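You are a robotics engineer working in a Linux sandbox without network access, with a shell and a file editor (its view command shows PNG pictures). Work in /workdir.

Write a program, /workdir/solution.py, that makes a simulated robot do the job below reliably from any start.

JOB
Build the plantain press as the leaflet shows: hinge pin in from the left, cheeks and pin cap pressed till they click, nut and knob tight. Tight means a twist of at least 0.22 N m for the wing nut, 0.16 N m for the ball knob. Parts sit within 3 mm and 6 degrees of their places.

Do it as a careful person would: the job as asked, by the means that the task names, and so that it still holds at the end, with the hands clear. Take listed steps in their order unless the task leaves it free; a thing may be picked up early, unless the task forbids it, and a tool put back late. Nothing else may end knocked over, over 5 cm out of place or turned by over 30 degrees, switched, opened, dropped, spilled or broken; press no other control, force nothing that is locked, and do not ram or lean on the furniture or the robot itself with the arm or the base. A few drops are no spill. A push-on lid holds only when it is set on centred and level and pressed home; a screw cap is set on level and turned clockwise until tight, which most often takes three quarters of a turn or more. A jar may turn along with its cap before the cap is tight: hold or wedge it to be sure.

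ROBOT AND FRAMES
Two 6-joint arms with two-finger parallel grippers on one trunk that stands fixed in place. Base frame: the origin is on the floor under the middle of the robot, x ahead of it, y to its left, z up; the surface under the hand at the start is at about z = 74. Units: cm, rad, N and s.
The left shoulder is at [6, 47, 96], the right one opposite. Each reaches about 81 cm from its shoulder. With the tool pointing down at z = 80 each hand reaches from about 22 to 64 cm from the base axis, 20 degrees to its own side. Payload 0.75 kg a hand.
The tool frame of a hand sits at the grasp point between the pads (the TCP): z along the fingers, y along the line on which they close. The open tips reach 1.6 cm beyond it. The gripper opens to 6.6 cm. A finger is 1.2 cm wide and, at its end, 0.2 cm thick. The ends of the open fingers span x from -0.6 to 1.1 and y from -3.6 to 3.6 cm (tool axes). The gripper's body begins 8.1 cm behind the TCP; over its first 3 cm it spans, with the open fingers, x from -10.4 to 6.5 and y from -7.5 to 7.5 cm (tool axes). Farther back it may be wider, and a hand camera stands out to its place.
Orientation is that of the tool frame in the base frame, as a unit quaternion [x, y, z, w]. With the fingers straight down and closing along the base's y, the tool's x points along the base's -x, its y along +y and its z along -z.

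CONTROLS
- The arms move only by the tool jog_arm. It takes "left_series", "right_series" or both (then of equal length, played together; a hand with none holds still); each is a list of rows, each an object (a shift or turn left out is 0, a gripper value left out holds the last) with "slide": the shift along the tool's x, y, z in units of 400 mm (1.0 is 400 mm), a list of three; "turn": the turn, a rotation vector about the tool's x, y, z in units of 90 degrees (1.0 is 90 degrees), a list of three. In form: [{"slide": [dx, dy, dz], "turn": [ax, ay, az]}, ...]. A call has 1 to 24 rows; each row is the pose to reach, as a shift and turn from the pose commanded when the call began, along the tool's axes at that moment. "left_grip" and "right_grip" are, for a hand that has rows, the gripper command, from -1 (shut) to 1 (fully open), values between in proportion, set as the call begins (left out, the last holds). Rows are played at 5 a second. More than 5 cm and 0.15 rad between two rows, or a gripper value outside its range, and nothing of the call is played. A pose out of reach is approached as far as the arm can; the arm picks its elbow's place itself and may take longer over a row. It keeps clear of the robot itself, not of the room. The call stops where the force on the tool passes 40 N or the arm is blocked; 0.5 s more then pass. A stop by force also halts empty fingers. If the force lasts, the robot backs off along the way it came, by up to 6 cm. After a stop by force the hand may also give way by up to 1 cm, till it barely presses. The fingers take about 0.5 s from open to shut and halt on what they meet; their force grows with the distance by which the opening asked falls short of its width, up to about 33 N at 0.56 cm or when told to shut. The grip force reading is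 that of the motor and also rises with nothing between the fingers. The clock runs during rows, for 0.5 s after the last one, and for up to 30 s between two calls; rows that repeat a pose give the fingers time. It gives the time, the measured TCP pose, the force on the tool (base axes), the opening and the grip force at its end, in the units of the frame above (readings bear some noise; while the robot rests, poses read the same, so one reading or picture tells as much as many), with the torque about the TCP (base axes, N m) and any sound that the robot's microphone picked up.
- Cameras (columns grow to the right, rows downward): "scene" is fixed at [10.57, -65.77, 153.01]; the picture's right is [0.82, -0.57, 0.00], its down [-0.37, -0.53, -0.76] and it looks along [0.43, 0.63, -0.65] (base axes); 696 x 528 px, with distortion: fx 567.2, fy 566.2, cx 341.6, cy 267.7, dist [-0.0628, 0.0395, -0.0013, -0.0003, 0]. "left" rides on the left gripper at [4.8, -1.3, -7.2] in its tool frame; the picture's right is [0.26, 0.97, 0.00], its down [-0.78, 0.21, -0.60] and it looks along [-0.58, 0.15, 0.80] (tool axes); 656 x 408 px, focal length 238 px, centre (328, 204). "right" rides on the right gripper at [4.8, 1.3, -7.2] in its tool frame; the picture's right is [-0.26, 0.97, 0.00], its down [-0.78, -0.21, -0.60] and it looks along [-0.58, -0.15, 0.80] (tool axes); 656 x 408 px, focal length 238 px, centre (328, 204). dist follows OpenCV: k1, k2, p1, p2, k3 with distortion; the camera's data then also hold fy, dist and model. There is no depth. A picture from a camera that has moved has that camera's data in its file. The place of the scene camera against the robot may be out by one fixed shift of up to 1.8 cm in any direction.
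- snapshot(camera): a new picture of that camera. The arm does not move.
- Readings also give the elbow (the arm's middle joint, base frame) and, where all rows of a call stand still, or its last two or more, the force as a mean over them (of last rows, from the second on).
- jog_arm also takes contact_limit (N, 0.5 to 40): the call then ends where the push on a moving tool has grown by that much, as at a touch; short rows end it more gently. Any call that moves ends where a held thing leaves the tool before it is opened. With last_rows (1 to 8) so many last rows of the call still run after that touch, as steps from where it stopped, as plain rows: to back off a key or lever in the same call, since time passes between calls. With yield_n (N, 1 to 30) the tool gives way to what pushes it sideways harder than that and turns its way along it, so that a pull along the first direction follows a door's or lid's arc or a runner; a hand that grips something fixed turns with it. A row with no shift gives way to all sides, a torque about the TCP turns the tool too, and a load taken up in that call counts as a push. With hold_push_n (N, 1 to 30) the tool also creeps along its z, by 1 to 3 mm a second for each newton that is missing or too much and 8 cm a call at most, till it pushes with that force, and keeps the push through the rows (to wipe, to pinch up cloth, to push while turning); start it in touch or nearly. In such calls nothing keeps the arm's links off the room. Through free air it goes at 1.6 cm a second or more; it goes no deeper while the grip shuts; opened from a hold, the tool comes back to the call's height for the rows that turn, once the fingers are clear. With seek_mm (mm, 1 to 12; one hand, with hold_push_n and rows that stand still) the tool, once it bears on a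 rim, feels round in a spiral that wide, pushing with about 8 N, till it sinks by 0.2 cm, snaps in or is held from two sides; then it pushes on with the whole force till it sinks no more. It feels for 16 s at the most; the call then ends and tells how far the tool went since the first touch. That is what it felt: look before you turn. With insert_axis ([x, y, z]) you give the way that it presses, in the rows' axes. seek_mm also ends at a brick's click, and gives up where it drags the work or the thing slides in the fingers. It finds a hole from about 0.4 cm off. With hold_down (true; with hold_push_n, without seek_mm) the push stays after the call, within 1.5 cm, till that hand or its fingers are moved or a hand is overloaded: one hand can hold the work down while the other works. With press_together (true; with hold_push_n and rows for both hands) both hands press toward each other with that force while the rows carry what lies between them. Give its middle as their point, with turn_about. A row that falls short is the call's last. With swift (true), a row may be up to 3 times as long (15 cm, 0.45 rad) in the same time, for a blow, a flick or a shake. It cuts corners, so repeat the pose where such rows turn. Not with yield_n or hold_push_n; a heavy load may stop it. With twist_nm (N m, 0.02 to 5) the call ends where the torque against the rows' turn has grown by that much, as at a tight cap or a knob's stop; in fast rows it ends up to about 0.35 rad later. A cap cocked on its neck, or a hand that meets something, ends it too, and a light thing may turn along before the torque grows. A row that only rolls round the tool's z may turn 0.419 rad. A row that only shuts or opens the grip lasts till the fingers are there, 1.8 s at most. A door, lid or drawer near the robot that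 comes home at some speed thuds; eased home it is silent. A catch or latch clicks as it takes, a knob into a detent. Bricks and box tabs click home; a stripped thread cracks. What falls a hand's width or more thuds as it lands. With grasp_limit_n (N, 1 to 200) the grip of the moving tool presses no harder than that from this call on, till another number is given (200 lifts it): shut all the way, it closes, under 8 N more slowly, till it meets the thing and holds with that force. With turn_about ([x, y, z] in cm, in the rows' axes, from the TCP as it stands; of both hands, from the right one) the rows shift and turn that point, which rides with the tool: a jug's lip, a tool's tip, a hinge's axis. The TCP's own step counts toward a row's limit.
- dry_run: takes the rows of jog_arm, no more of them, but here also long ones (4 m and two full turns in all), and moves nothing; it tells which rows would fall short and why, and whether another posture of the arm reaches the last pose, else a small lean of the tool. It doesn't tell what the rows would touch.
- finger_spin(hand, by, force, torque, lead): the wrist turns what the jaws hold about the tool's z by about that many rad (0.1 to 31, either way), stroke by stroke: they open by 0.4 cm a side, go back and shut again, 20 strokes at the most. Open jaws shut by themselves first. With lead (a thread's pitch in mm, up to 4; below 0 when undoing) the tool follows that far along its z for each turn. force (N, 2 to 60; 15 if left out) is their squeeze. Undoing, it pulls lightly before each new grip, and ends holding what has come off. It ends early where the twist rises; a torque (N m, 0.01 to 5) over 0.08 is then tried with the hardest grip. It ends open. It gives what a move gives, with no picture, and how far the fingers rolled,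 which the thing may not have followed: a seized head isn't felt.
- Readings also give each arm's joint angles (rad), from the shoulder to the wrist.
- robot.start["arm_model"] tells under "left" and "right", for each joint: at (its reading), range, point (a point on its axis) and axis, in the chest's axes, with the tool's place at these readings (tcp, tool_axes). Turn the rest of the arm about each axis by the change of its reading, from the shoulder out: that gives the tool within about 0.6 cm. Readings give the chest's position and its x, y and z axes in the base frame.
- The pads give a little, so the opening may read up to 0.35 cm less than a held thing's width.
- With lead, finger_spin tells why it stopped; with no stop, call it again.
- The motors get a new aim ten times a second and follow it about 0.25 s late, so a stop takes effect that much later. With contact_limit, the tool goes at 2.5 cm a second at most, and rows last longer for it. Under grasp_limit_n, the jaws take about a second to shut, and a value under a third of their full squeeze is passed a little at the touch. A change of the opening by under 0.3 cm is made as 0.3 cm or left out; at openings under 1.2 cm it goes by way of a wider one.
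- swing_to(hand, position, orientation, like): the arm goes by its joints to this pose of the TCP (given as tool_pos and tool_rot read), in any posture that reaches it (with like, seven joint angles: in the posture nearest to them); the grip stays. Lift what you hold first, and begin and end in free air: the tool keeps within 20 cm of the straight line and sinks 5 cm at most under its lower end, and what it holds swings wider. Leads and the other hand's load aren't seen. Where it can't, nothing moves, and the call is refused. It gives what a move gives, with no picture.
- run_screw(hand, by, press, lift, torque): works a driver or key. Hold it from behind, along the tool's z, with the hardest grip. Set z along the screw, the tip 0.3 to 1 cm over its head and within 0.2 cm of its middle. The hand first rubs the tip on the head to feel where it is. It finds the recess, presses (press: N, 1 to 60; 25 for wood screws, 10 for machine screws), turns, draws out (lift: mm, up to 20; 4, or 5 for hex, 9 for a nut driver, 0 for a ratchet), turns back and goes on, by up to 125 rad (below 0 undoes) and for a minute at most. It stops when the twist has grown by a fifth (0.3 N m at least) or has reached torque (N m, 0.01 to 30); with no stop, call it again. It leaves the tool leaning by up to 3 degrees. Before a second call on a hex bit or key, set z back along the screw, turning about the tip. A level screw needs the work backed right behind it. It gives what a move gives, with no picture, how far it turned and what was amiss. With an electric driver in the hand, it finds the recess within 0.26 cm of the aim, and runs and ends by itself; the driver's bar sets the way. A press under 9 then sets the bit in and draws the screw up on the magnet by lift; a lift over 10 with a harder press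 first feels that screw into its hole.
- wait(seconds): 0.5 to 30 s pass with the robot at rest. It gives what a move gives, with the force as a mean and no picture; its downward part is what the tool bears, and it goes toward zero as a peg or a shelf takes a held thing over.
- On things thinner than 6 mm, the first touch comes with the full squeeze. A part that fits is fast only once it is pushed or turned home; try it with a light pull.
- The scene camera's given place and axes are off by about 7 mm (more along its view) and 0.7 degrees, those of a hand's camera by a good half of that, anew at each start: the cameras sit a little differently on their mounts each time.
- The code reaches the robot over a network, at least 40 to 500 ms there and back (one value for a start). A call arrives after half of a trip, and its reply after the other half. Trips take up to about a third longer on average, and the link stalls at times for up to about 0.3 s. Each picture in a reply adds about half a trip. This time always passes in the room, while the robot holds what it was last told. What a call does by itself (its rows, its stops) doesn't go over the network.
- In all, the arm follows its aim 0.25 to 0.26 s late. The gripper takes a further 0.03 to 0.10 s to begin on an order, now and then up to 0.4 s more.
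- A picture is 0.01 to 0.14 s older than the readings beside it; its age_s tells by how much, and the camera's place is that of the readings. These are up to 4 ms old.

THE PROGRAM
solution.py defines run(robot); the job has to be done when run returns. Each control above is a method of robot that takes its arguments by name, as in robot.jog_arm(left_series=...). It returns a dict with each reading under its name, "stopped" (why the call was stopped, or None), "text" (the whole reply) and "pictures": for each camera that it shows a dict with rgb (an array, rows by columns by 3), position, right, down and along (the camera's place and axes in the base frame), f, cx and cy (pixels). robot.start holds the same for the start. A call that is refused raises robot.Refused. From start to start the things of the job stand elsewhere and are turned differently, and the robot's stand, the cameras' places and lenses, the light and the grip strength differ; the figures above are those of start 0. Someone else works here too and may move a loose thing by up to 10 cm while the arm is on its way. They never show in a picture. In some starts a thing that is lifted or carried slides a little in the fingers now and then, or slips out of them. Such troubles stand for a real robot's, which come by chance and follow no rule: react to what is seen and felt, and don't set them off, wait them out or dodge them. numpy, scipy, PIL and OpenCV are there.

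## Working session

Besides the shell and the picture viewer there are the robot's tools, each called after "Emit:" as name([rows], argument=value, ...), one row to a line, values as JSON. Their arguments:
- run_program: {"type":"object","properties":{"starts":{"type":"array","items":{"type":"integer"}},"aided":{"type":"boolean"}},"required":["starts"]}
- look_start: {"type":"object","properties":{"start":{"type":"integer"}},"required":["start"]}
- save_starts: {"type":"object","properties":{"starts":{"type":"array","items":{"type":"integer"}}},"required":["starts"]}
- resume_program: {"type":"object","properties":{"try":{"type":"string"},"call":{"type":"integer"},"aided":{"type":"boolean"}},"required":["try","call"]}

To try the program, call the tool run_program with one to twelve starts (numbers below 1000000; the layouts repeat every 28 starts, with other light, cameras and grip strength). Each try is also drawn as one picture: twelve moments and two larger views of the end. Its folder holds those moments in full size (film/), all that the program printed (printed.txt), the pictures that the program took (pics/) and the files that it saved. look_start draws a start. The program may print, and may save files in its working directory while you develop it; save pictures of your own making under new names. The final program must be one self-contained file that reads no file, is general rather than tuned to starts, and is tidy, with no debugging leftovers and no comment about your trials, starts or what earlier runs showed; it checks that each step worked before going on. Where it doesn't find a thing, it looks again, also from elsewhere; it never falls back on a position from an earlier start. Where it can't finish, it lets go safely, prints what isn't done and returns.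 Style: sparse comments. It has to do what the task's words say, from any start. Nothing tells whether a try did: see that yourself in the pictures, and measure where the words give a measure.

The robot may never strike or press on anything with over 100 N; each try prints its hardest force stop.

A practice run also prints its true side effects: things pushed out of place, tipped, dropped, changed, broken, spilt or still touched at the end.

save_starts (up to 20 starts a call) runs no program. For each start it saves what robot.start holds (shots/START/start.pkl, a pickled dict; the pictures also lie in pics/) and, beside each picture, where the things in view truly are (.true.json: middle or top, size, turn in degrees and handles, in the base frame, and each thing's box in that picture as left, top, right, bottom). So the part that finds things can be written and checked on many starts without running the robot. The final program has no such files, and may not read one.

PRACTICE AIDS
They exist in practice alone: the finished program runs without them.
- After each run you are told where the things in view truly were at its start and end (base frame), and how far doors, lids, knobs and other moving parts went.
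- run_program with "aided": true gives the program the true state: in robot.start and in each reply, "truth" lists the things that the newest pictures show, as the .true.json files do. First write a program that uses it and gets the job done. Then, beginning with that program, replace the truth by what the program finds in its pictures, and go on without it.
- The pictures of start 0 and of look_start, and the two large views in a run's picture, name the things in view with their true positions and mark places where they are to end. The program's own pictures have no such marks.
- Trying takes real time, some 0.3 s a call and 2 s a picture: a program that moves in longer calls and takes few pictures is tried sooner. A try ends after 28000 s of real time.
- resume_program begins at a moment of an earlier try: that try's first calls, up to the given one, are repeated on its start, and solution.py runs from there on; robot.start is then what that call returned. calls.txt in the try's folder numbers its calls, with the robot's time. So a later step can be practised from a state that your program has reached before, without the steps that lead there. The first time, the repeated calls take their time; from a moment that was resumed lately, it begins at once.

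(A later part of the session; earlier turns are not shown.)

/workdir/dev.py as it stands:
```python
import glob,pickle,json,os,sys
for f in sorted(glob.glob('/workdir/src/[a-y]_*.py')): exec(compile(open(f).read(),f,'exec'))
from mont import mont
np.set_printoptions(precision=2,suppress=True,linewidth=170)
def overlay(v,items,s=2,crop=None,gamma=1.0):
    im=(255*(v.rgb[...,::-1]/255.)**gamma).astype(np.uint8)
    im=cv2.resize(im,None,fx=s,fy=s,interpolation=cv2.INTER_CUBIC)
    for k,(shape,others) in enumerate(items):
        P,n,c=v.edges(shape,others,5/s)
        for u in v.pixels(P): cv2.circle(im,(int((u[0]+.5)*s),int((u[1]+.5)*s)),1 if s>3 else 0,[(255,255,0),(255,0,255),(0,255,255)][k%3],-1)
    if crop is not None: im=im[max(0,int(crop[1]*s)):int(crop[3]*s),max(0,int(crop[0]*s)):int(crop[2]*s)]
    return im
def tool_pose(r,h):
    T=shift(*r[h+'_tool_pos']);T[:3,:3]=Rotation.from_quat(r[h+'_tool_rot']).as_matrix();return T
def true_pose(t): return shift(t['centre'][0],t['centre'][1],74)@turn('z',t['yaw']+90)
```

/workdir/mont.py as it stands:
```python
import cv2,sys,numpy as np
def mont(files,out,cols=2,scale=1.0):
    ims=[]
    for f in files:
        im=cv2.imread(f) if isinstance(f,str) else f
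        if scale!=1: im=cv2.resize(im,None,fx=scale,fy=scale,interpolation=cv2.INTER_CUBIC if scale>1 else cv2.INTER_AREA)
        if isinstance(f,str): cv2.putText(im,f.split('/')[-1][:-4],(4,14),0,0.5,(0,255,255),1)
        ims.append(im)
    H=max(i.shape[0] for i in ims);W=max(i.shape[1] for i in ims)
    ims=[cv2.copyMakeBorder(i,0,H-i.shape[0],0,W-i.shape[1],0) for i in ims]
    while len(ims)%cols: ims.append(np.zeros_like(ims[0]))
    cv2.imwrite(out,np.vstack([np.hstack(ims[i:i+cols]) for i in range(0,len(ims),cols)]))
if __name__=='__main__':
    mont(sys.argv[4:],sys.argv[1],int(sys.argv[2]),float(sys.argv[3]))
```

```bash
cd /workdir && cat src/g_job.py; cat show.py
```

```text
def spins(axis, angles):
    return [turn(axis, a) for a in angles]


AS_IS, ROUND = [np.eye(4)], spins('z', range(-100, 101, 20))
FOOT, PIN_END = (0, 0, 0), (0, -7.9, 0)
# Part: hand, point to pinch, width there, heading of the hand, turns that leave it alike, the way it goes in,
# and the rims on that way: how far from the seat each is met, and by which point of the part.
Handling = namedtuple('Handling', 'side point width yaw turns way rims')
HANDLING = {
    'right cheek': Handling('left', (0, 0, 5.0), 1.4, 0, AS_IS, DOWNWARD, [(1.5, FOOT)]),
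    'left cheek': Handling('left', (0, 0, 5.0), 1.4, 0, AS_IS, DOWNWARD, [(1.5, FOOT)]),
    'cup': Handling('left', (0, 0, 1.5), 5.8, 0, ROUND, DOWNWARD, [(0.6, FOOT)]),
    'stop': Handling('left', (0, 0, 2.9), 2.2, 0, ROUND, DOWNWARD, [(1.3, FOOT)]),
    'punch': Handling('left', (0, 0, 3.75), 1.2, 0, spins('z', (0, -90)), DOWNWARD, [(1.4, FOOT)]),
    'lever': Handling('left', (-0.3, 0, 0.8), 3.6, 0, AS_IS, DOWNWARD, [(4.3, FOOT), (3.0, (7.5, 0, 0)), (1.8, FOOT)]),
    'pin': Handling('left', (0, 0.8, -0.1), 1.8, -90, spins('y', range(-30, 31, 10)), (0, -1, 0),
                    [(7.9, PIN_END), (6.4, PIN_END), (2.7, PIN_END)]),
    'cap': Handling('right', (0, -1.05, -0.1), 2.0, 90, spins('y', range(-30, 31, 10)), (0, 1, 0), [(1.3, FOOT)]),
    'washer': Handling('right', (0, 0, 0.25), 2.7, 0, ROUND, DOWNWARD, [(2.1, FOOT)]),
    'nut': Handling('right', (0, 0, 1.45), 4.1, 0, spins('z', (0, 180)), DOWNWARD, [(1.6, FOOT)]),
    'knob': Handling('right', (0, 0, 2.9), 3.7, 0, ROUND, DOWNWARD, [(1.6, FOOT)]),
}


def footprint_gap(place, others):
    base = np.c_[outline(box(24, 12, (0.5, 0.6), 'green'), 13)[:, :2], np.full(13 * 12, 0.5)]
    return distance(carry(flat(*place), base), others)


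class Job(Scene):
    def park(self, arm):
        s = 1 if arm is self.left else -1
        arm.move(raised(arm, arm.pose), hand(34, 38 * s, 98, -15 * s))

    def travel(self, arm, goal):
        if norm((goal - arm.pose)[:2, 3]) < 4 and angle(inv(goal) @ arm.pose) < 15:
            arm.move(goal)
        else:
            arm.move(raised(arm, arm.pose), raised(arm, goal), goal)

    def see(self, arm, holder, view=None):
        pose = self.look(arm, holder, view)
        if pose is None:
            raise Trouble(f'the {holder} is not to be seen')
        return pose

    def survey(self):
        for arm, s, board in ((self.right, -1, 'lever board'), (self.left, 1, 'press board')):
            arm.take_over()
            arm.move(hand(40, s * 30, 98, -s * 10, -5))
            self.calibrate(arm)
            arm.grip(FULL_OPENING)
            arm.move(hand(50, s * 27, 100, -s * 15, 5))
            note(board, dg(self.look(arm, board)))
            if arm is self.right:
                self.park(arm)
        note(dg(self.look(self.left, 'base')))

    def next_drag(self, goal_x):
        """The next short shift of the base between the boards, toward where both hands reach it."""
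        x, y, yaw = self.state[self.slots('base')]
        boards = sum((box(25, 24, (-9, 9), 'oak').at(self.pose(b)) for b in HOLDERS[1:]), Shape())
        dx = max(goal_x - x, -5.0)

        def cost(dy):
            gaps = [footprint_gap((x + s * dx, y + dy, yaw), boards) for s in (1, 1.7)]
            return sum(max(2.0 - g, 0) ** 2 for g in gaps) + 0.5 * abs(y + dy - 6) + 0.1 * dy ** 2

        return np.array([dx, min(np.linspace(-0.4, 0.4, 9) * dx, key=cost), 0])

    def draw_base_near(self):
        """Hooks the shut fingers into the round recess and pulls."""
        arm, tip = self.left, np.array([0.6, 0, 1.55])

        def hook(place):
            lean = shift(*place) @ turn('x', -15)
            return within_reach(arm, [lean @ hand(0, 0, 0, 0, tilt) @ shift(*-tip) for tilt in range(-6, 42, 2)])

        def recess(height, x=0.0):
            return carry(base, [1, 0, height]) + [x, 0, 0]

        base = self.pose('base')
        goal_x = TRUNK_FRONT + 5.5 - carry(turn('z', heading(base)), SHAPES['base'].corners())[:, 0].min()
        arm.grip(0)
        self.travel(arm, pulled_in(arm, hook(recess(12))))
        for height in (5.5, 3.2, 1.3):
            base = self.see(arm, 'base')
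            arm.move(hook(recess(height, -0.9)), pace=0.8, free=height > 3)
        for _ in range(30):
            base = self.see(arm, 'base')
            step = self.next_drag(goal_x)
            note(dg(base)[[0, 1, 5]], step, carry(inv(base) @ arm.pose, tip))
            if step[0] > -1.0 or carry(inv(base) @ arm.pose, tip)[2] > 2.4:
                break
            along = step / norm(step)
            free, wall, end = (arm.joints(hook(recess(1.35) + s), arm.q) for s in (0.6 * along, 1.5 * along, 1.7 * along + step))
            pull = along * min(17, 6.2 / norm(arm.forward(wall)[1][:3] @ (arm.leaning(wall, along) - arm.leaning(wall, 0 * along))))
            stroke = [(0, 0.4), (0, 0.8)] + [(s, 1) for s in np.linspace(0, 1, 15)] + [(1, 1), (1, 0.6), (0.9, 0.2)]
            arm.play([arm.leaning(free, 4 * DOWNWARD)] * 3
                     + [arm.leaning(wall + s * (end - wall), k * pull + DOWNWARD) for s, k in stroke])
            self.state[self.slots('base')[:2]] = (carry(arm.pose, tip) - 1.3 * along - base[:3, 0])[:2]
            self.unsure('base', 0.7, 2)
        arm.move(shift(x=0.6) @ arm.pose, shift(0.6, 0, 10) @ arm.pose, pace=1.5, free=False)
        note(dg(self.see(arm, 'base')))

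    def seat_of(self, part):
        if part in HOSTS:
            host, point = HOSTS[part]
            return shift(*carry(self.sits[host][1], point))
        return shift(*PARTS[part][2])

    def place_of(self, part):
        return self.pose('base') @ self.seat_of(part)

    def best_turn(self, arm, part, pose, grip, width, turns):
        """The turn of a round or square part with which the hand comes at it most easily, and its strain."""
        points, obstacles = gripper(arm, width), self.things(part)
        obstacles += box((0, TRUNK_FRONT), 60, (TABLE, TABLE + 9), 'black')
        near = carry(pose, [0, 0, 0])
        obstacles.solids = [s for s in obstacles.solids if (s[0] @ np.r_[near, 1]).max() < 16]
        return min(((strain(arm, pose @ T @ grip, points, obstacles), T) for T in turns), key=lambda t: t[0])

    def plan_grip(self, arm, part, pose, place, turns):
        how, options = HANDLING[part], []
        for tilt in range({'pin': 32, 'cap': 36}.get(part, 0), 45, 4):
            grip = grip_pose(how.point, how.yaw, tilt)
            first, T = self.best_turn(arm, part, pose, grip, min(how.width + 1.6, FULL_OPENING), how.turns)
            second, _ = self.best_turn(arm, part, place, grip, how.width + 0.8, turns)
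            options.append((first + second + (tilt / 30) ** 2, T @ grip, tilt, first, second))
        best = min(options, key=lambda t: t[0])
        note('grip', part, *best[2:], dg(best[1]))
        return best[1]

    def find(self, arm, part, view=None):
        """Looks at the part where it last sat."""
        holder, seat = self.sits[part]
        view = view or self.snap(arm)
        under = self.see(arm, holder, view)
        pose, share = self.sight(arm, view, part, under @ seat, spreads((0.1, 0.1, 0.04), (0.4, 0.4, 1.5)))
        note('find', part, share, dg(inv(under @ shift(*PARTS[part][2 if holder == 'base' else 1])) @ pose))
        if share > 0.5:
            self.sits[part] = holder, inv(under) @ pose
        return pose

    def check_hold(self, arm, view, fresh=False):
        """Measures where the part sits in the fingers. Once gripped, it mostly swivels between the pads."""
        give, fits = spreads(0.15, 3) if fresh else spreads((0.1, 0.03, 0.1), (0.4, 2.5, 0.4)), []
        for swivel in (0, 5, -5, 11, -11, 19, -19):
            held = turn('y', swivel) @ shift(*-PINCH) @ arm.in_hand
            pose, share = self.sight(arm, view, arm.held, arm.pose @ shift(*PINCH) @ held, moved_spread(give, held), 12)
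            fits.append((share - 0.005 * abs(swivel), pose))
            if share > 0.8:
                break
        share, pose = max(fits, key=lambda t: t[0])
        note('hold', share, len(fits), arm.width, dg(inv(arm.pose @ arm.in_hand) @ pose))
        if share > 0.5:
            arm.in_hand = inv(arm.pose) @ pose

    def pick(self, arm, part, place, turns):
        how = HANDLING[part]
        self.clear_way(arm)
        holder, seat = self.sits[part]
        pose = self.pose(holder) @ seat
        grip = self.plan_grip(arm, part, pose, place, turns)
        top = SHAPES[part].corners()[:, 2].max() - how.point[2] + 1.0
        arm.grip(min(how.width + 1.6, FULL_OPENING), 1)
        self.travel(arm, pulled_in(arm, shift(z=top + 4) @ pose @ grip))
        arm.move(pulled_in(arm, shift(z=top + 0.4) @ self.find(arm, part) @ grip), pace=1.2)
        pose = self.find(arm, part)
        arm.move(pulled_in(arm, shift(z=top) @ pose @ grip), pose @ grip, pace=0.8)
        arm.settle(pose @ grip, PINCH, DOWNWARD, 0.09)
        pose = self.find(arm, part)
        note('at grip', dg(inv(pose @ grip) @ arm.pose))
        arm.grip(0, 5)
        arm.held, arm.in_hand = part, inv(arm.pose) @ pose
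        del self.sits[part]
        note('width', arm.width)
        arm.move(shift(z=1.0) @ arm.pose, shift(z=2.5) @ arm.pose, pulled_in(arm, shift(z=6) @ arm.pose), pace=0.7, free=False)
        self.check_hold(arm, self.snap(arm), fresh=True)

    def aim_part(self, arm, turned, afresh=False):
        """Looks at the held part and the base; returns the tool's pose that puts the part in its seat."""
        view = self.snap(arm)
        self.check_hold(arm, view)
        if afresh and arm.held in HOSTS:
            self.find(arm, HOSTS[arm.held][0], view)
        return self.see(arm, 'base', view) @ self.seat_of(arm.held) @ turned @ inv(arm.in_hand)

    def clear_way(self, arm):
        other = self.other(arm)
        if abs(other.pose[1, 3]) < 33 and not other.busy:
            self.park(other)

    def pass_over(self, part, seat):
        """The right hand lays a part on the base, where the left one reaches it."""
        arm = self.right
        self.clear_way(arm)
        for height in (14, 9):
            self.travel(arm, pulled_in(arm, shift(z=height) @ self.pose('base') @ seat @ hand(-3, 0, 0, 0, 15)))
            note(dg(self.see(arm, 'base')))
        self.pick(arm, part, self.pose('base') @ seat, AS_IS)
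        self.travel(arm, pulled_in(arm, shift(z=9) @ self.pose('base') @ seat @ inv(arm.in_hand)))
        for height in (4.5, 1.0, -0.1):
            view = self.snap(arm)
            self.check_hold(arm, view)
            note(dg(self.look(arm, 'base', view)))
            arm.move(shift(z=height) @ self.pose('base') @ seat @ inv(arm.in_hand), pace=0.7, free=height > 0)
        self.let_go(arm)

    def insert(self, part, short=0.0):
        """Carries the held part over and feeds it in, up to a distance short of its seat."""
        how = HANDLING[part]
        arm = getattr(self, how.side)
        _, turned = self.best_turn(arm, part, self.place_of(part), inv(arm.in_hand), how.width + 0.8,
                              ROUND if part == 'nut' else how.turns)
        way = self.pose('base')[:3, :3] @ how.way

        def back(distance):
            return shift(*-distance * way) @ goal

        def tip():
            return carry(arm.in_hand, point)

        def to_go():
            return (carry(goal, tip()) - carry(arm.pose, tip())) @ way

        def err():
            return dg(inv(goal @ arm.in_hand @ shift(*point)) @ arm.pose @ arm.in_hand @ shift(*point))

        goal, first = self.place_of(part) @ turned @ inv(arm.in_hand), how.rims[0][0]
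        self.travel(arm, pulled_in(arm, shift(z=2) @ back(first + 2.5)))
        goal = self.aim_part(arm, turned, True)
        arm.move(back(first + 1.5), pace=0.8)
        goal = self.aim_part(arm, turned, True)
        for rim, point in how.rims:
            for attempt in range(8):
                # One joint alone makes the last move, for joints that stick don't keep in step.
                stroke = np.eye(6)[1] if abs(way[2]) > 0.5 else arm.fine_step(tip(), way)
                stroke /= arm.swings(tip()) @ stroke @ way
                slant = arm.swings(tip()) @ stroke
                arm.move(shift(*-0.25 * slant) @ back(rim + 0.05), pace=0.4, free=rim == first and not attempt)
                goal = self.aim_part(arm, turned)
                arm.settle(shift(*-0.25 * slant) @ back(rim), tip(), slant, 0.05)
                note('over', rim, err(), 'at rim', err()[:3] + (goal @ arm.in_hand)[:3, :3].T @ slant * (to_go() - rim))
                if abs(way[2]) > 0.5 or rim == first:
                    arm.creep(stroke * (to_go() - rim + 0.45))
                else:
                    arm.move(back(rim - 0.55), pace=0.2, free=False)
                goal = self.aim_part(arm, turned)
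                note('probe', err(), arm.force)
                if to_go() > rim - 0.17:
                    arm.stir(tip(), carry(goal, tip()), way, 2, 0.3)
                    goal = self.aim_part(arm, turned)
                    note('stir', err(), arm.force)
                if to_go() < rim - 0.17:
                    break
                arm.move(shift(*-0.5 * way) @ arm.pose, pace=0.4, free=False)
                goal = self.aim_part(arm, turned)
            else:
                raise Trouble(f'the {part} does not go in')
        arm.move(back(short - 0.1), pace=0.3, free=False)
        goal = self.aim_part(arm, turned)
        note('down', err(), arm.force)
        return arm

    def let_go(self, arm):
        part, pose = arm.held, arm.pose @ arm.in_hand
        arm.grip(min(arm.width + 1.0, FULL_OPENING))
        arm.held, self.sits[part] = None, ('base', inv(self.pose('base')) @ pose)
        clear = carry(pose, SHAPES[part].corners())[:, 2].max() - carry(arm.pose, FINGERTIP)[2]
        arm.move(pulled_in(arm, shift(z=clear + 1.5) @ arm.pose), pace=0.8)
        self.find(arm, part)

    def fetch(self, part):
        how = HANDLING[part]
        self.pick(getattr(self, how.side), part, self.place_of(part), ROUND if part == 'nut' else how.turns)

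    def press_cheek(self, part):
        arm = self.left
        arm.grip(0)
        top = self.see(arm, 'base') @ shift(*PARTS[part][2]) @ shift(z=8.0)
        top = within_reach(arm, [top @ hand(0, 0, 0, 0, tilt) @ shift(*-FINGERTIP) for tilt in range(0, 40, 2)])
        arm.move(shift(z=0.5) @ top, pace=0.5)
        arm.settle(shift(z=0.5) @ top, FINGERTIP, DOWNWARD, 0.1)
        arm.move(top, pace=0.2, free=False)
        q = arm.q
        for force in range(16, 70, 8):
            if 'snap' in arm.heard or arm.play([arm.leaning(q, k * force * DOWNWARD) for k in (0.8, 0.9, 1, 1)]):
                break
            note('press', force, arm.force, dg(inv(top) @ arm.pose))
        arm.move(shift(z=2) @ top, pace=1.0)

    def press_cap(self):
        way = self.pose('base')[:3, 1]
        left, right = self.left, self.right
        start, right.heard = (left.q, right.q), ''
        for force in range(6, 40, 3):
            for arm, q, push in ((left, start[0], -force - 2), (right, start[1], force)):
                p = arm.pose
                stopped = arm.play([arm.leaning(q, k * push * way) for k in (0.9, 1, 1)])
                note(arm.side, force, arm.force, (arm.pose - p)[:3, 3], norm((arm.aim - arm.forward(arm.q)[0])[:3, 3]))
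                if stopped:
                    break
            if stopped or 'snap' in left.heard + right.heard:
                break
        for arm, q in ((right, start[1]), (left, start[0])):
            arm.play([arm.leaning(q, 5 * way * (1 if arm is right else -1))] * 2)
        for arm in (right, left):
            arm.play([arm.q + arm.slack[:, 0]] * 2)
exec(open('/workdir/dev.py').read())
def load(run):
    return pickle.load(open(glob.glob(f'/workdir/runs/{run}*/fits.pkl')[-1],'rb'))
def view(f):
    v=View(dict(rgb=cv2.imdecode(f['rgb'],1),f=237.6,cx=328.,cy=204.,right=[1,0,0],down=[0,1,0],along=[0,0,1],position=[0,0,0]),f['grey']);return v
if __name__=='__main__':
    F=load(sys.argv[1]);s=float(sys.argv[2]);crop=eval(sys.argv[3]);ims=[]
    for k in sys.argv[4:]:
        f=F[int(k)];v=view(f);last={}
        for t in f['fits']: last[len(t[0]),t[0][0][3]]=t
        im=overlay(v,[(Shape(t[0]).at(t[5]),Shape(t[3])) for t in last.values()],s,crop,.8)
        cv2.putText(im,f"{k} "+' '.join('%.2f'%t[6] for t in f['fits']),(3,14),0,.5,(0,0,255),1);ims.append(im)
    mont(ims,'/workdir/v/a.png',max(1,min(len(ims),int(1400//ims[0].shape[1]))))
```

```bash
cd /workdir && ls runs | tail -8; cat runs/033_start0/notes.txt | cut -c1-200 | head -90
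```

```text
027_start3
028_start0
028_start7
029_start0
030_start0
031_start0
032_start0
033_start0
[272 0s v-1] grip pin 32 1.49 5.37 [ -0.     1.16   1.09 109.16 109.16 -31.3 ]
[276 498s v0] find pin 0.74 [-0.03 -0.06 -0.    0.15  0.01  0.42]
[278 500s v1] find pin 0.75 [-0.05 -0.08 -0.    0.23  0.01  0.28]
[281 505s v2] find pin 0.9 [-0.05 -0.1   0.01  0.36  0.02  0.26]
[281 505s v2] at grip [ 0.12  0.05  0.01 -0.75  0.25 -0.04]
[282 507s v2] width 1.67
[284 511s v3] hold 0.7 7 1.67 [ 0.06  0.05  0.    0.14  0.07 -1.93]
[284 511s v3] checkpoint got pin
[286 516s v4] hold 0.93 1 1.67 [ 0.    0.04  0.05 -4.86 -0.19  0.17]
[288 519s v5] hold 0.9 1 1.67 [-0.   -0.05 -0.   -1.08 -0.04 -0.03]
[290 522s v6] hold 0.93 1 1.67 [-0.01 -0.   -0.01 -0.37 -0.01  0.03]
[291 524s v6] over 7.9 [-0.01  8.13  0.01 -0.73  0.5   0.07] at rim [-0.01  7.9   0.01]
[293 527s v7] hold 0.88 1 1.67 [-0.    0.02  0.01  0.03  0.    0.01]
[293 527s v7] probe [ 0.16  7.96  0.03 -2.17  1.48  0.57] [-3.7  2.7 -0.7]
[295 533s v8] hold 0.87 1 1.67 [-0.    0.01 -0.01  0.66  0.02 -0.03]
[295 533s v8] stir [ 0.01  7.95 -0.02 -1.49  1.81  0.33] [-3.9  5.7  0.2]
[297 535s v9] hold 0.91 1 1.67 [-0.01 -0.01  0.   -0.48 -0.02 -0.09]
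[299 537s v10] hold 0.91 1 1.67 [-0.    0.01  0.01  0.08  0.   -0.01]
[304 545s v10] over 7.9 [-0.01  8.13 -0.02  0.03  0.05 -0.02] at rim [-0.01  7.9  -0.02]
[306 548s v11] hold 0.88 1 1.67 [ 0.    0.01 -0.    0.29  0.01  0.05]
[306 548s v11] probe [ 0.18  7.98 -0.13 -1.25  1.45  0.52] [-4.7  1.4 -0.7]
[308 554s v12] hold 0.9 1 1.67 [-0.    0.01  0.01 -0.27 -0.01  0.01]
[308 554s v12] stir [ 0.14  7.97 -0.04 -1.45  1.42  0.37] [-1.4  5.  -0.5]
[310 556s v13] hold 0.89 1 1.67 [-0.   -0.01 -0.   -0.17 -0.01  0.  ]
[312 558s v14] hold 0.87 1 1.67 [ 0.   -0.01 -0.01  0.09  0.    0.04]
[315 564s v14] over 7.9 [-0.    8.12 -0.03  0.16  0.19  0.  ] at rim [-0.    7.9  -0.02]
[317 566s v15] hold 0.87 1 1.67 [-0.    0.    0.   -0.12 -0.    0.02]
[317 566s v15] probe [ 0.18  7.98 -0.23 -1.52  1.77  0.55] [0.1 3.7 0.2]
[319 572s v16] hold 0.88 1 1.67 [-0.    0.01 -0.   -0.06 -0.   -0.03]
[319 572s v16] stir [ 0.22  7.98 -0.11 -1.55  1.38  0.37] [ 2.6  3.9 -0.5]
[321 574s v17] hold 0.87 1 1.67 [ 0.   -0.01 -0.01  0.1   0.01  0.02]
[323 576s v18] hold 0.88 1 1.67 [ 0.    0.    0.    0.03  0.   -0.  ]
[327 583s v18] over 7.9 [ 0.01  8.15 -0.04  0.09  0.06 -0.24] at rim [ 0.01  7.9  -0.04]
[329 586s v19] hold 0.88 1 1.67 [-0.    0.01  0.01 -0.22 -0.01  0.01]
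[329 586s v19] probe [ 0.18  7.99 -0.2  -1.74  1.6   0.39] [-5.1  4.1 -1.2]
[331 592s v20] hold 0.87 1 1.67 [ 0.    0.   -0.01  0.42  0.01  0.04]
[331 592s v20] stir [ 0.18  7.96 -0.15 -1.3   1.57  0.37] [-2.9  5.1 -0.8]
[333 594s v21] hold 0.88 1 1.67 [ 0.   -0.   -0.    0.17  0.01  0.03]
[335 597s v22] hold 0.9 1 1.67 [-0.   -0.    0.   -0.28 -0.01  0.01]
[339 604s v22] over 7.9 [-0.    8.16 -0.01 -0.14  0.13 -0.14] at rim [-0.    7.9  -0.01]
[341 607s v23] hold 0.87 1 1.67 [-0.    0.01  0.    0.07  0.   -0.  ]
[341 607s v23] probe [ 0.09  7.97 -0.32 -1.45  1.71  0.24] [-3.2  3.8 -0.5]
[343 612s v24] hold 0.84 1 1.67 [ 0.   -0.   -0.01  0.97  0.03  0.05]
[343 612s v24] stir [ 0.33  7.95 -0.27 -0.43  1.15  0.41] [ 1.4  3.8 -0.7]
[345 615s v25] hold 0.85 1 1.67 [ 0.   -0.02 -0.01  0.13  0.    0.03]
[347 617s v26] hold 0.86 1 1.67 [ 0.    0.01 -0.    0.08  0.    0.04]
[353 627s v26] over 7.9 [ 0.04  8.19 -0.06  0.53  0.08 -0.06] at rim [ 0.04  7.9  -0.05]
[355 630s v27] hold 0.85 1 1.67 [-0.    0.    0.   -0.03 -0.    0.02]
[355 630s v27] probe [ 0.19  7.97 -0.33 -1.23  2.01  0.45] [-3.5  1.4 -1.9]
[357 636s v28] hold 0.86 1 1.67 [-0.    0.01 -0.01  1.08  0.03 -0.03]
[357 636s v28] stir [ 0.27  7.97 -0.29 -0.06  1.73  0.4 ] [-0.9  5.4 -0.7]
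[359 638s v29] hold 0.86 1 1.67 [-0.   -0.    0.    0.    0.   -0.02]
[361 640s v30] hold 0.86 1 1.67 [ 0.    0.01  0.   -0.03  0.   -0.01]
[363 644s v30] over 7.9 [-0.06  8.11 -0.   -0.06  0.14 -0.11] at rim [-0.06  7.9  -0.  ]
[365 647s v31] hold 0.9 1 1.67 [ 0.01  0.01 -0.01  0.8   0.03  0.1 ]
[365 647s v31] probe [ 0.16  7.98 -0.15 -0.65  1.3   0.36] [-2.1  3.2  0. ]
[367 653s v32] hold 0.92 1 1.67 [-0.    0.01 -0.01  0.73  0.02 -0.08]
[367 653s v32] stir [ 0.27  7.97 -0.1   0.09  0.88  0.28] [-2.8  5.1 -1.3]
[369 655s v33] hold 0.87 1 1.67 [-0.   -0.    0.   -0.03 -0.   -0.08]
[371 657s v34] hold 0.9 1 1.67 [ 0.    0.01  0.    0.04  0.   -0.05]
[372 659s v34] over 7.9 [-0.05  8.16  0.01 -0.01  0.1  -0.22] at rim [-0.05  7.9   0.01]
[374 662s v35] hold 0.89 1 1.67 [-0.    0.01  0.    0.08  0.   -0.04]
[374 662s v35] probe [ 0.03  8.01 -0.2  -1.65  2.07  0.12] [-3.4  3.7 -0.4]
[376 668s v36] hold 0.88 1 1.67 [-0.    0.01  0.   -0.14 -0.01 -0.09]
[376 668s v36] stir [ 0.03  8.03 -0.06 -1.76  1.81 -0.02] [ 2.1  2.6 -1.7]
[378 670s v37] hold 0.9 1 1.67 [ 0.   -0.   -0.    0.32  0.01  0.  ]
```

```bash
cd /workdir && python3 show.py 033 3 "(220,60,440,260)" 3 4 6 7 8 10 && cp v/a.png v/a1.png && python3 show.py 033 1 None 3 4 6 7 && cp v/a.png v/a2.png; ls runs/033_start0 runs/033_start0/film; cat runs/033_start0/printed.txt | tail -20
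```

```text
runs/033_start0:
calls.txt
ck_got_pin.pkl
film
film.png
fits.pkl
log.pkl
notes.txt
pics
printed.txt
solution.py

runs/033_start0/film:
00_487s.png
01_516s.png
02_516s.png
03_544s.png
04_572s.png
05_572s.png
06_604s.png
07_604s.png
08_636s.png
09_670s.png
10_670s.png
11_671s.png
[343 612s v24] stir [ 0.33  7.95 -0.27 -0.43  1.15  0.41] [ 1.4  3.8 -0.7]
[353 627s v26] over 7.9 [ 0.04  8.19 -0.06  0.53  0.08 -0.06] at rim [ 0.04  7.9  -0.05]
[355 630s v27] probe [ 0.19  7.97 -0.33 -1.23  2.01  0.45] [-3.5  1.4 -1.9]
[357 636s v28] stir [ 0.27  7.97 -0.29 -0.06  1.73  0.4 ] [-0.9  5.4 -0.7]
[363 644s v30] over 7.9 [-0.06  8.11 -0.   -0.06  0.14 -0.11] at rim [-0.06  7.9  -0.  ]
[365 647s v31] probe [ 0.16  7.98 -0.15 -0.65  1.3   0.36] [-2.1  3.2  0. ]
[367 653s v32] stir [ 0.27  7.97 -0.1   0.09  0.88  0.28] [-2.8  5.1 -1.3]
[372 659s v34] over 7.9 [-0.05  8.16  0.01 -0.01  0.1  -0.22] at rim [-0.05  7.9   0.01]
[374 662s v35] probe [ 0.03  8.01 -0.2  -1.65  2.07  0.12] [-3.4  3.7 -0.4]
[376 668s v36] stir [ 0.03  8.03 -0.06 -1.76  1.81 -0.02] [ 2.1  2.6 -1.7]
Traceback (most recent call last):
  File "solution.py", line 1115, in run
    try: main(Spy(robot))
         ~~~~^^^^^^^^^^^^
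  File "solution.py", line 1120, in main
    S.fetch(p);checkpoint(S,'got '+p);arm=S.insert(p)
                                          ~~~~~~~~^^^
  File "solution.py", line 1010, in insert
    raise Trouble(f'the {part} does not go in')
<run_path>.Trouble: the pin does not go in
```

View /workdir/v/a1.png

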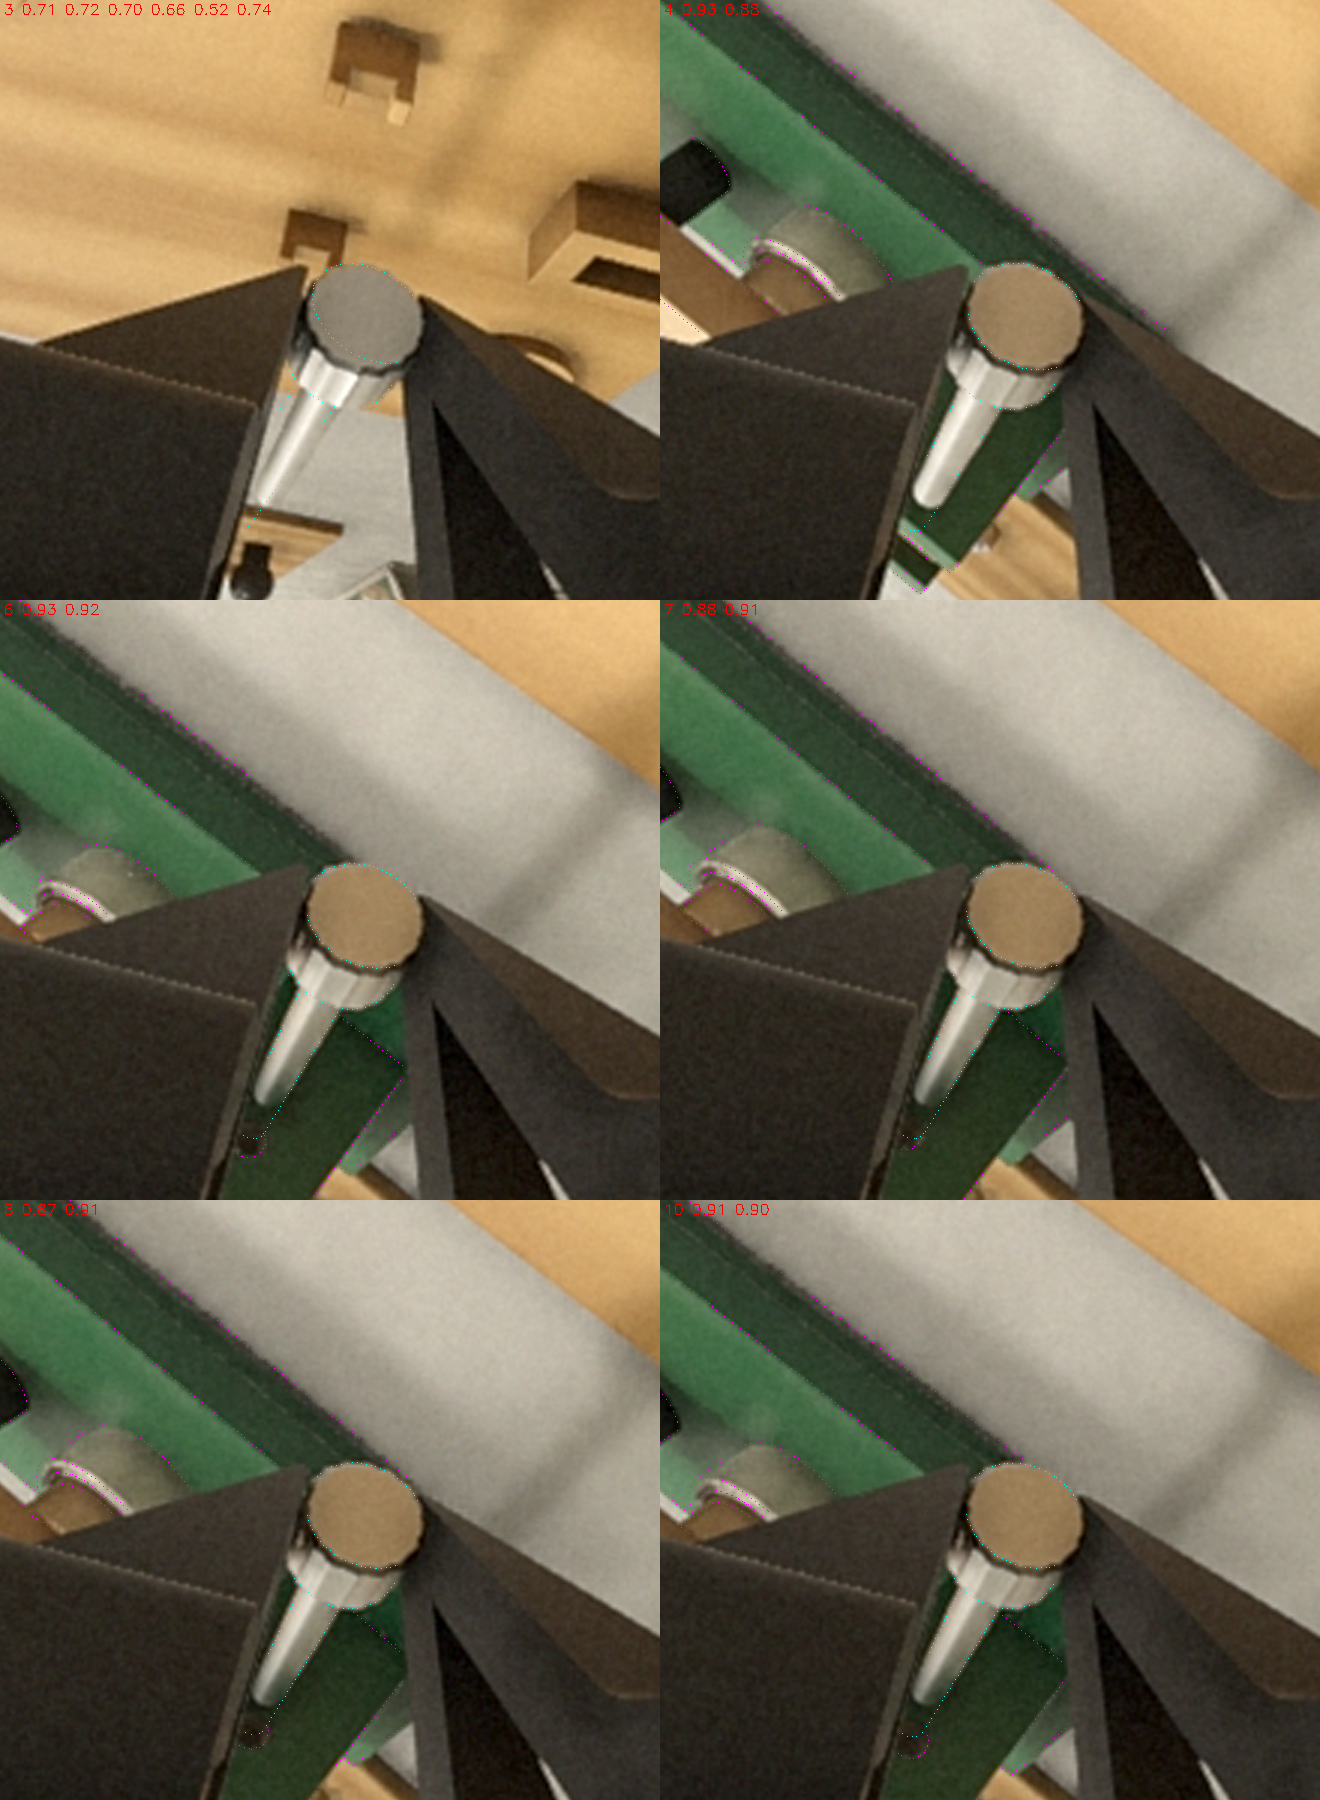

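View /workdir/v/a2.png

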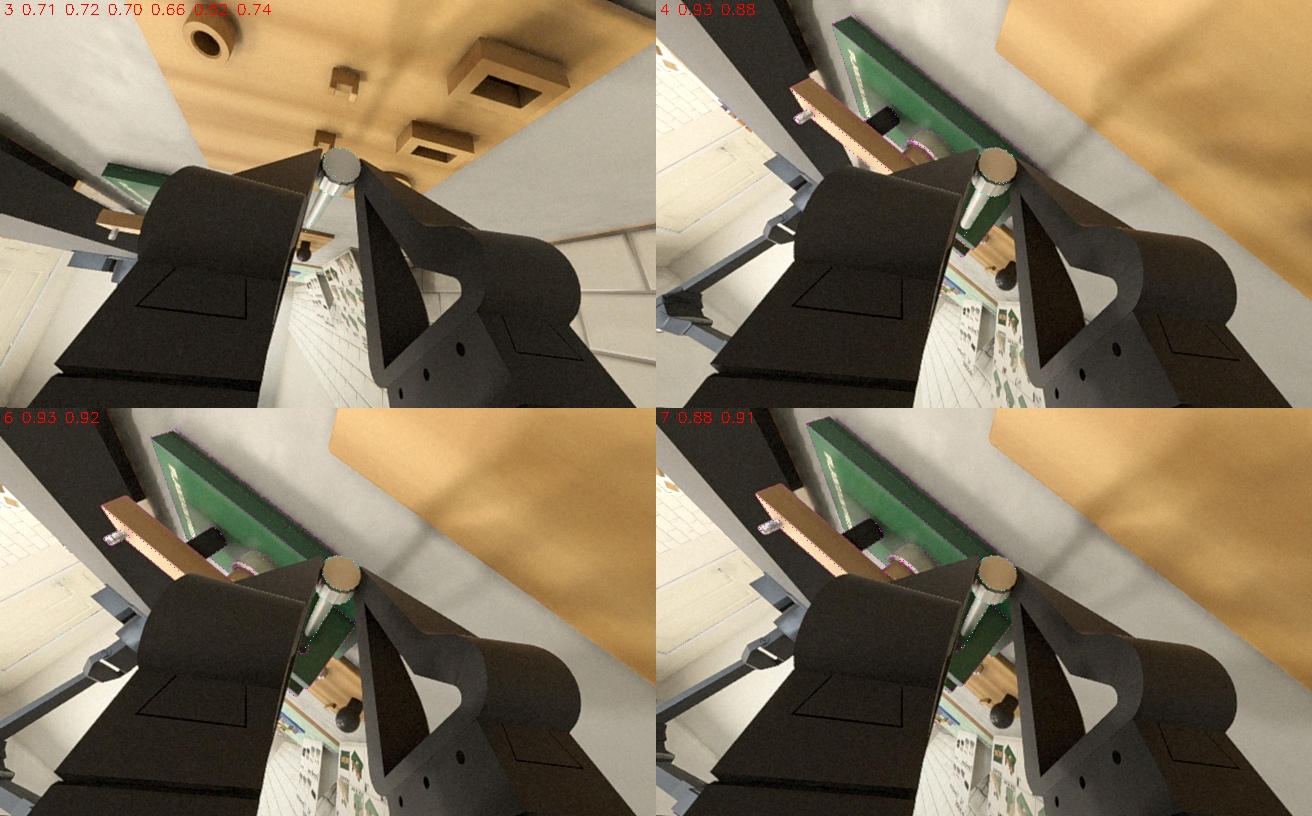

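```bash
cd /workdir && cat dev.py && cat runs/032_start0/notes.txt | cut -c1-160 | head -60
```

```text
import glob,pickle,json,os,sys
for f in sorted(glob.glob('/workdir/src/[a-y]_*.py')): exec(compile(open(f).read(),f,'exec'))
from mont import mont
np.set_printoptions(precision=2,suppress=True,linewidth=170)
def overlay(v,items,s=2,crop=None,gamma=1.0):
    im=(255*(v.rgb[...,::-1]/255.)**gamma).astype(np.uint8)
    im=cv2.resize(im,None,fx=s,fy=s,interpolation=cv2.INTER_CUBIC)
    for k,(shape,others) in enumerate(items):
        P,n,c=v.edges(shape,others,5/s)
        for u in v.pixels(P): cv2.circle(im,(int((u[0]+.5)*s),int((u[1]+.5)*s)),1 if s>3 else 0,[(255,255,0),(255,0,255),(0,255,255)][k%3],-1)
    if crop is not None: im=im[max(0,int(crop[1]*s)):int(crop[3]*s),max(0,int(crop[0]*s)):int(crop[2]*s)]
    return im
def tool_pose(r,h):
    T=shift(*r[h+'_tool_pos']);T[:3,:3]=Rotation.from_quat(r[h+'_tool_rot']).as_matrix();return T
def true_pose(t): return shift(t['centre'][0],t['centre'][1],74)@turn('z',t['yaw']+90)cat: runs/032_start0/notes.txt: No such file or directory
```

```bash
cd /workdir && cat runs/032_start0/printed.txt | cut -c1-150 | head -50; python3 show.py 032 3 "(250,100,400,260)" 2 3 4 6 7 && cp v/a.png v/a1.png
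```

```text
[272 0s v-1] grip pin 20 1.44 5.36 [ -0.     0.9    1.14 116.4  116.4  -20.53]
[276 498s v0] find pin 0.84 [-0.03 -0.03 -0.01  0.16  0.02  0.49]
[278 500s v1] find pin 0.69 [-0.04 -0.04 -0.01  0.3   0.02  0.25]
[282 506s v2] find pin 0.74 [-0.05 -0.03 -0.01  0.39  0.02  0.15]
[282 506s v2] at grip [-0.03 -0.03 -0.01  0.1  -0.2  -0.52]
[283 509s v2] width 1.67
[285 512s v3] hold 0.81 2 1.67 [ 0.01  0.03 -0.    0.9   0.4  -0.3 ]
[285 512s v3] checkpoint got pin
[287 518s v4] hold 1.0 1 1.67 [ 0.    0.01  0.03 -0.92  0.    0.21]
[289 520s v5] hold 1.0 1 1.67 [-0.    0.01  0.    0.08  0.01  0.12]
[291 523s v6] hold 1.0 1 1.67 [-0.    0.    0.    0.14  0.02  0.11]
[292 525s v6] over 7.9 [-0.    8.13 -0.03  0.29  0.06  0.06] at rim [-0.    7.9  -0.03]
[294 528s v7] hold 1.0 1 1.67 [ 0.    0.    0.01 -0.9  -0.01  0.17]
[294 528s v7] probe [ 0.13  7.56  0.11 -2.4   0.9   1.08] [ 0.5 -0.4 -0.3]
[295 528s v8] hold 1.0 1 1.67 [-0.    0.   -0.    0.   -0.    0.13]
[297 531s v9] hold 0.99 1 1.67 [-0.    0.01  0.01 -0.29 -0.    0.15]
[303 541s v9] over 6.4 [ 0.03  6.66  0.01 -0.03  0.17  0.27] at rim [0.03 6.4  0.01]
[305 544s v10] hold 0.99 1 1.67 [ 0.01  0.02  0.02 -0.64  0.    0.15]
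[305 544s v10] probe [ 0.17  6.06  0.17 -2.75  0.99  1.6 ] [0.3 0.5 0.4]
[306 544s v11] hold 0.99 1 1.67 [ 0.    0.01  0.    0.12 -0.    0.06]
[308 548s v12] hold 0.95 1 1.67 [ 0.01 -0.01  0.   -0.29  0.    0.01]
[314 559s v12] over 2.7 [ 0.05  3.04  0.13 -0.61  1.1   0.71] at rim [0.05 2.7  0.13]
[316 562s v13] hold 0.93 1 1.67 [ 0.01 -0.01 -0.01  0.45  0.    0.09]
[316 562s v13] probe [ 0.19  2.81  0.22 -1.64  2.15  1.7 ] [-4.7  4.4  3.2]
[318 568s v14] hold 0.94 1 1.67 [ 0.01 -0.01 -0.02  0.94 -0.    0.13]
[318 568s v14] stir [ 0.2   2.72  0.19 -1.05  2.05  1.88] [-0.7  3.6  0.2]
[320 570s v15] hold 0.95 1 1.67 [ 0.   -0.01 -0.01  0.47 -0.    0.08]
[322 572s v16] hold 0.95 1 1.67 [ 0.   -0.01 -0.01  0.15 -0.    0.09]
[328 582s v16] over 2.7 [ 0.04  2.96  0.08 -0.17  0.13  0.49] at rim [0.05 2.7  0.08]
[330 585s v17] hold 0.96 1 1.67 [-0.   -0.   -0.01  0.92 -0.01  0.04]
[330 585s v17] probe [ 0.16  2.75  0.09 -0.88  1.34  1.26] [-5.1  4.   3.1]
[332 591s v18] hold 0.94 1 1.67 [ 0.01  0.01 -0.    1.   -0.01  0.14]
[332 591s v18] stir [ 0.1   2.27  0.1  -0.36  0.96  1.36] [ 1.4  1.2 -2.6]
[334 595s v19] hold 0.72 7 1.67 [-0.   -0.   -0.02  0.84 -0.01  0.  ]
[334 595s v19] down [ 0.06  0.36 -0.07  1.39  0.55  0.38] [-5.7  4.8  3.1]
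[334 595s v19] checkpoint pin
```

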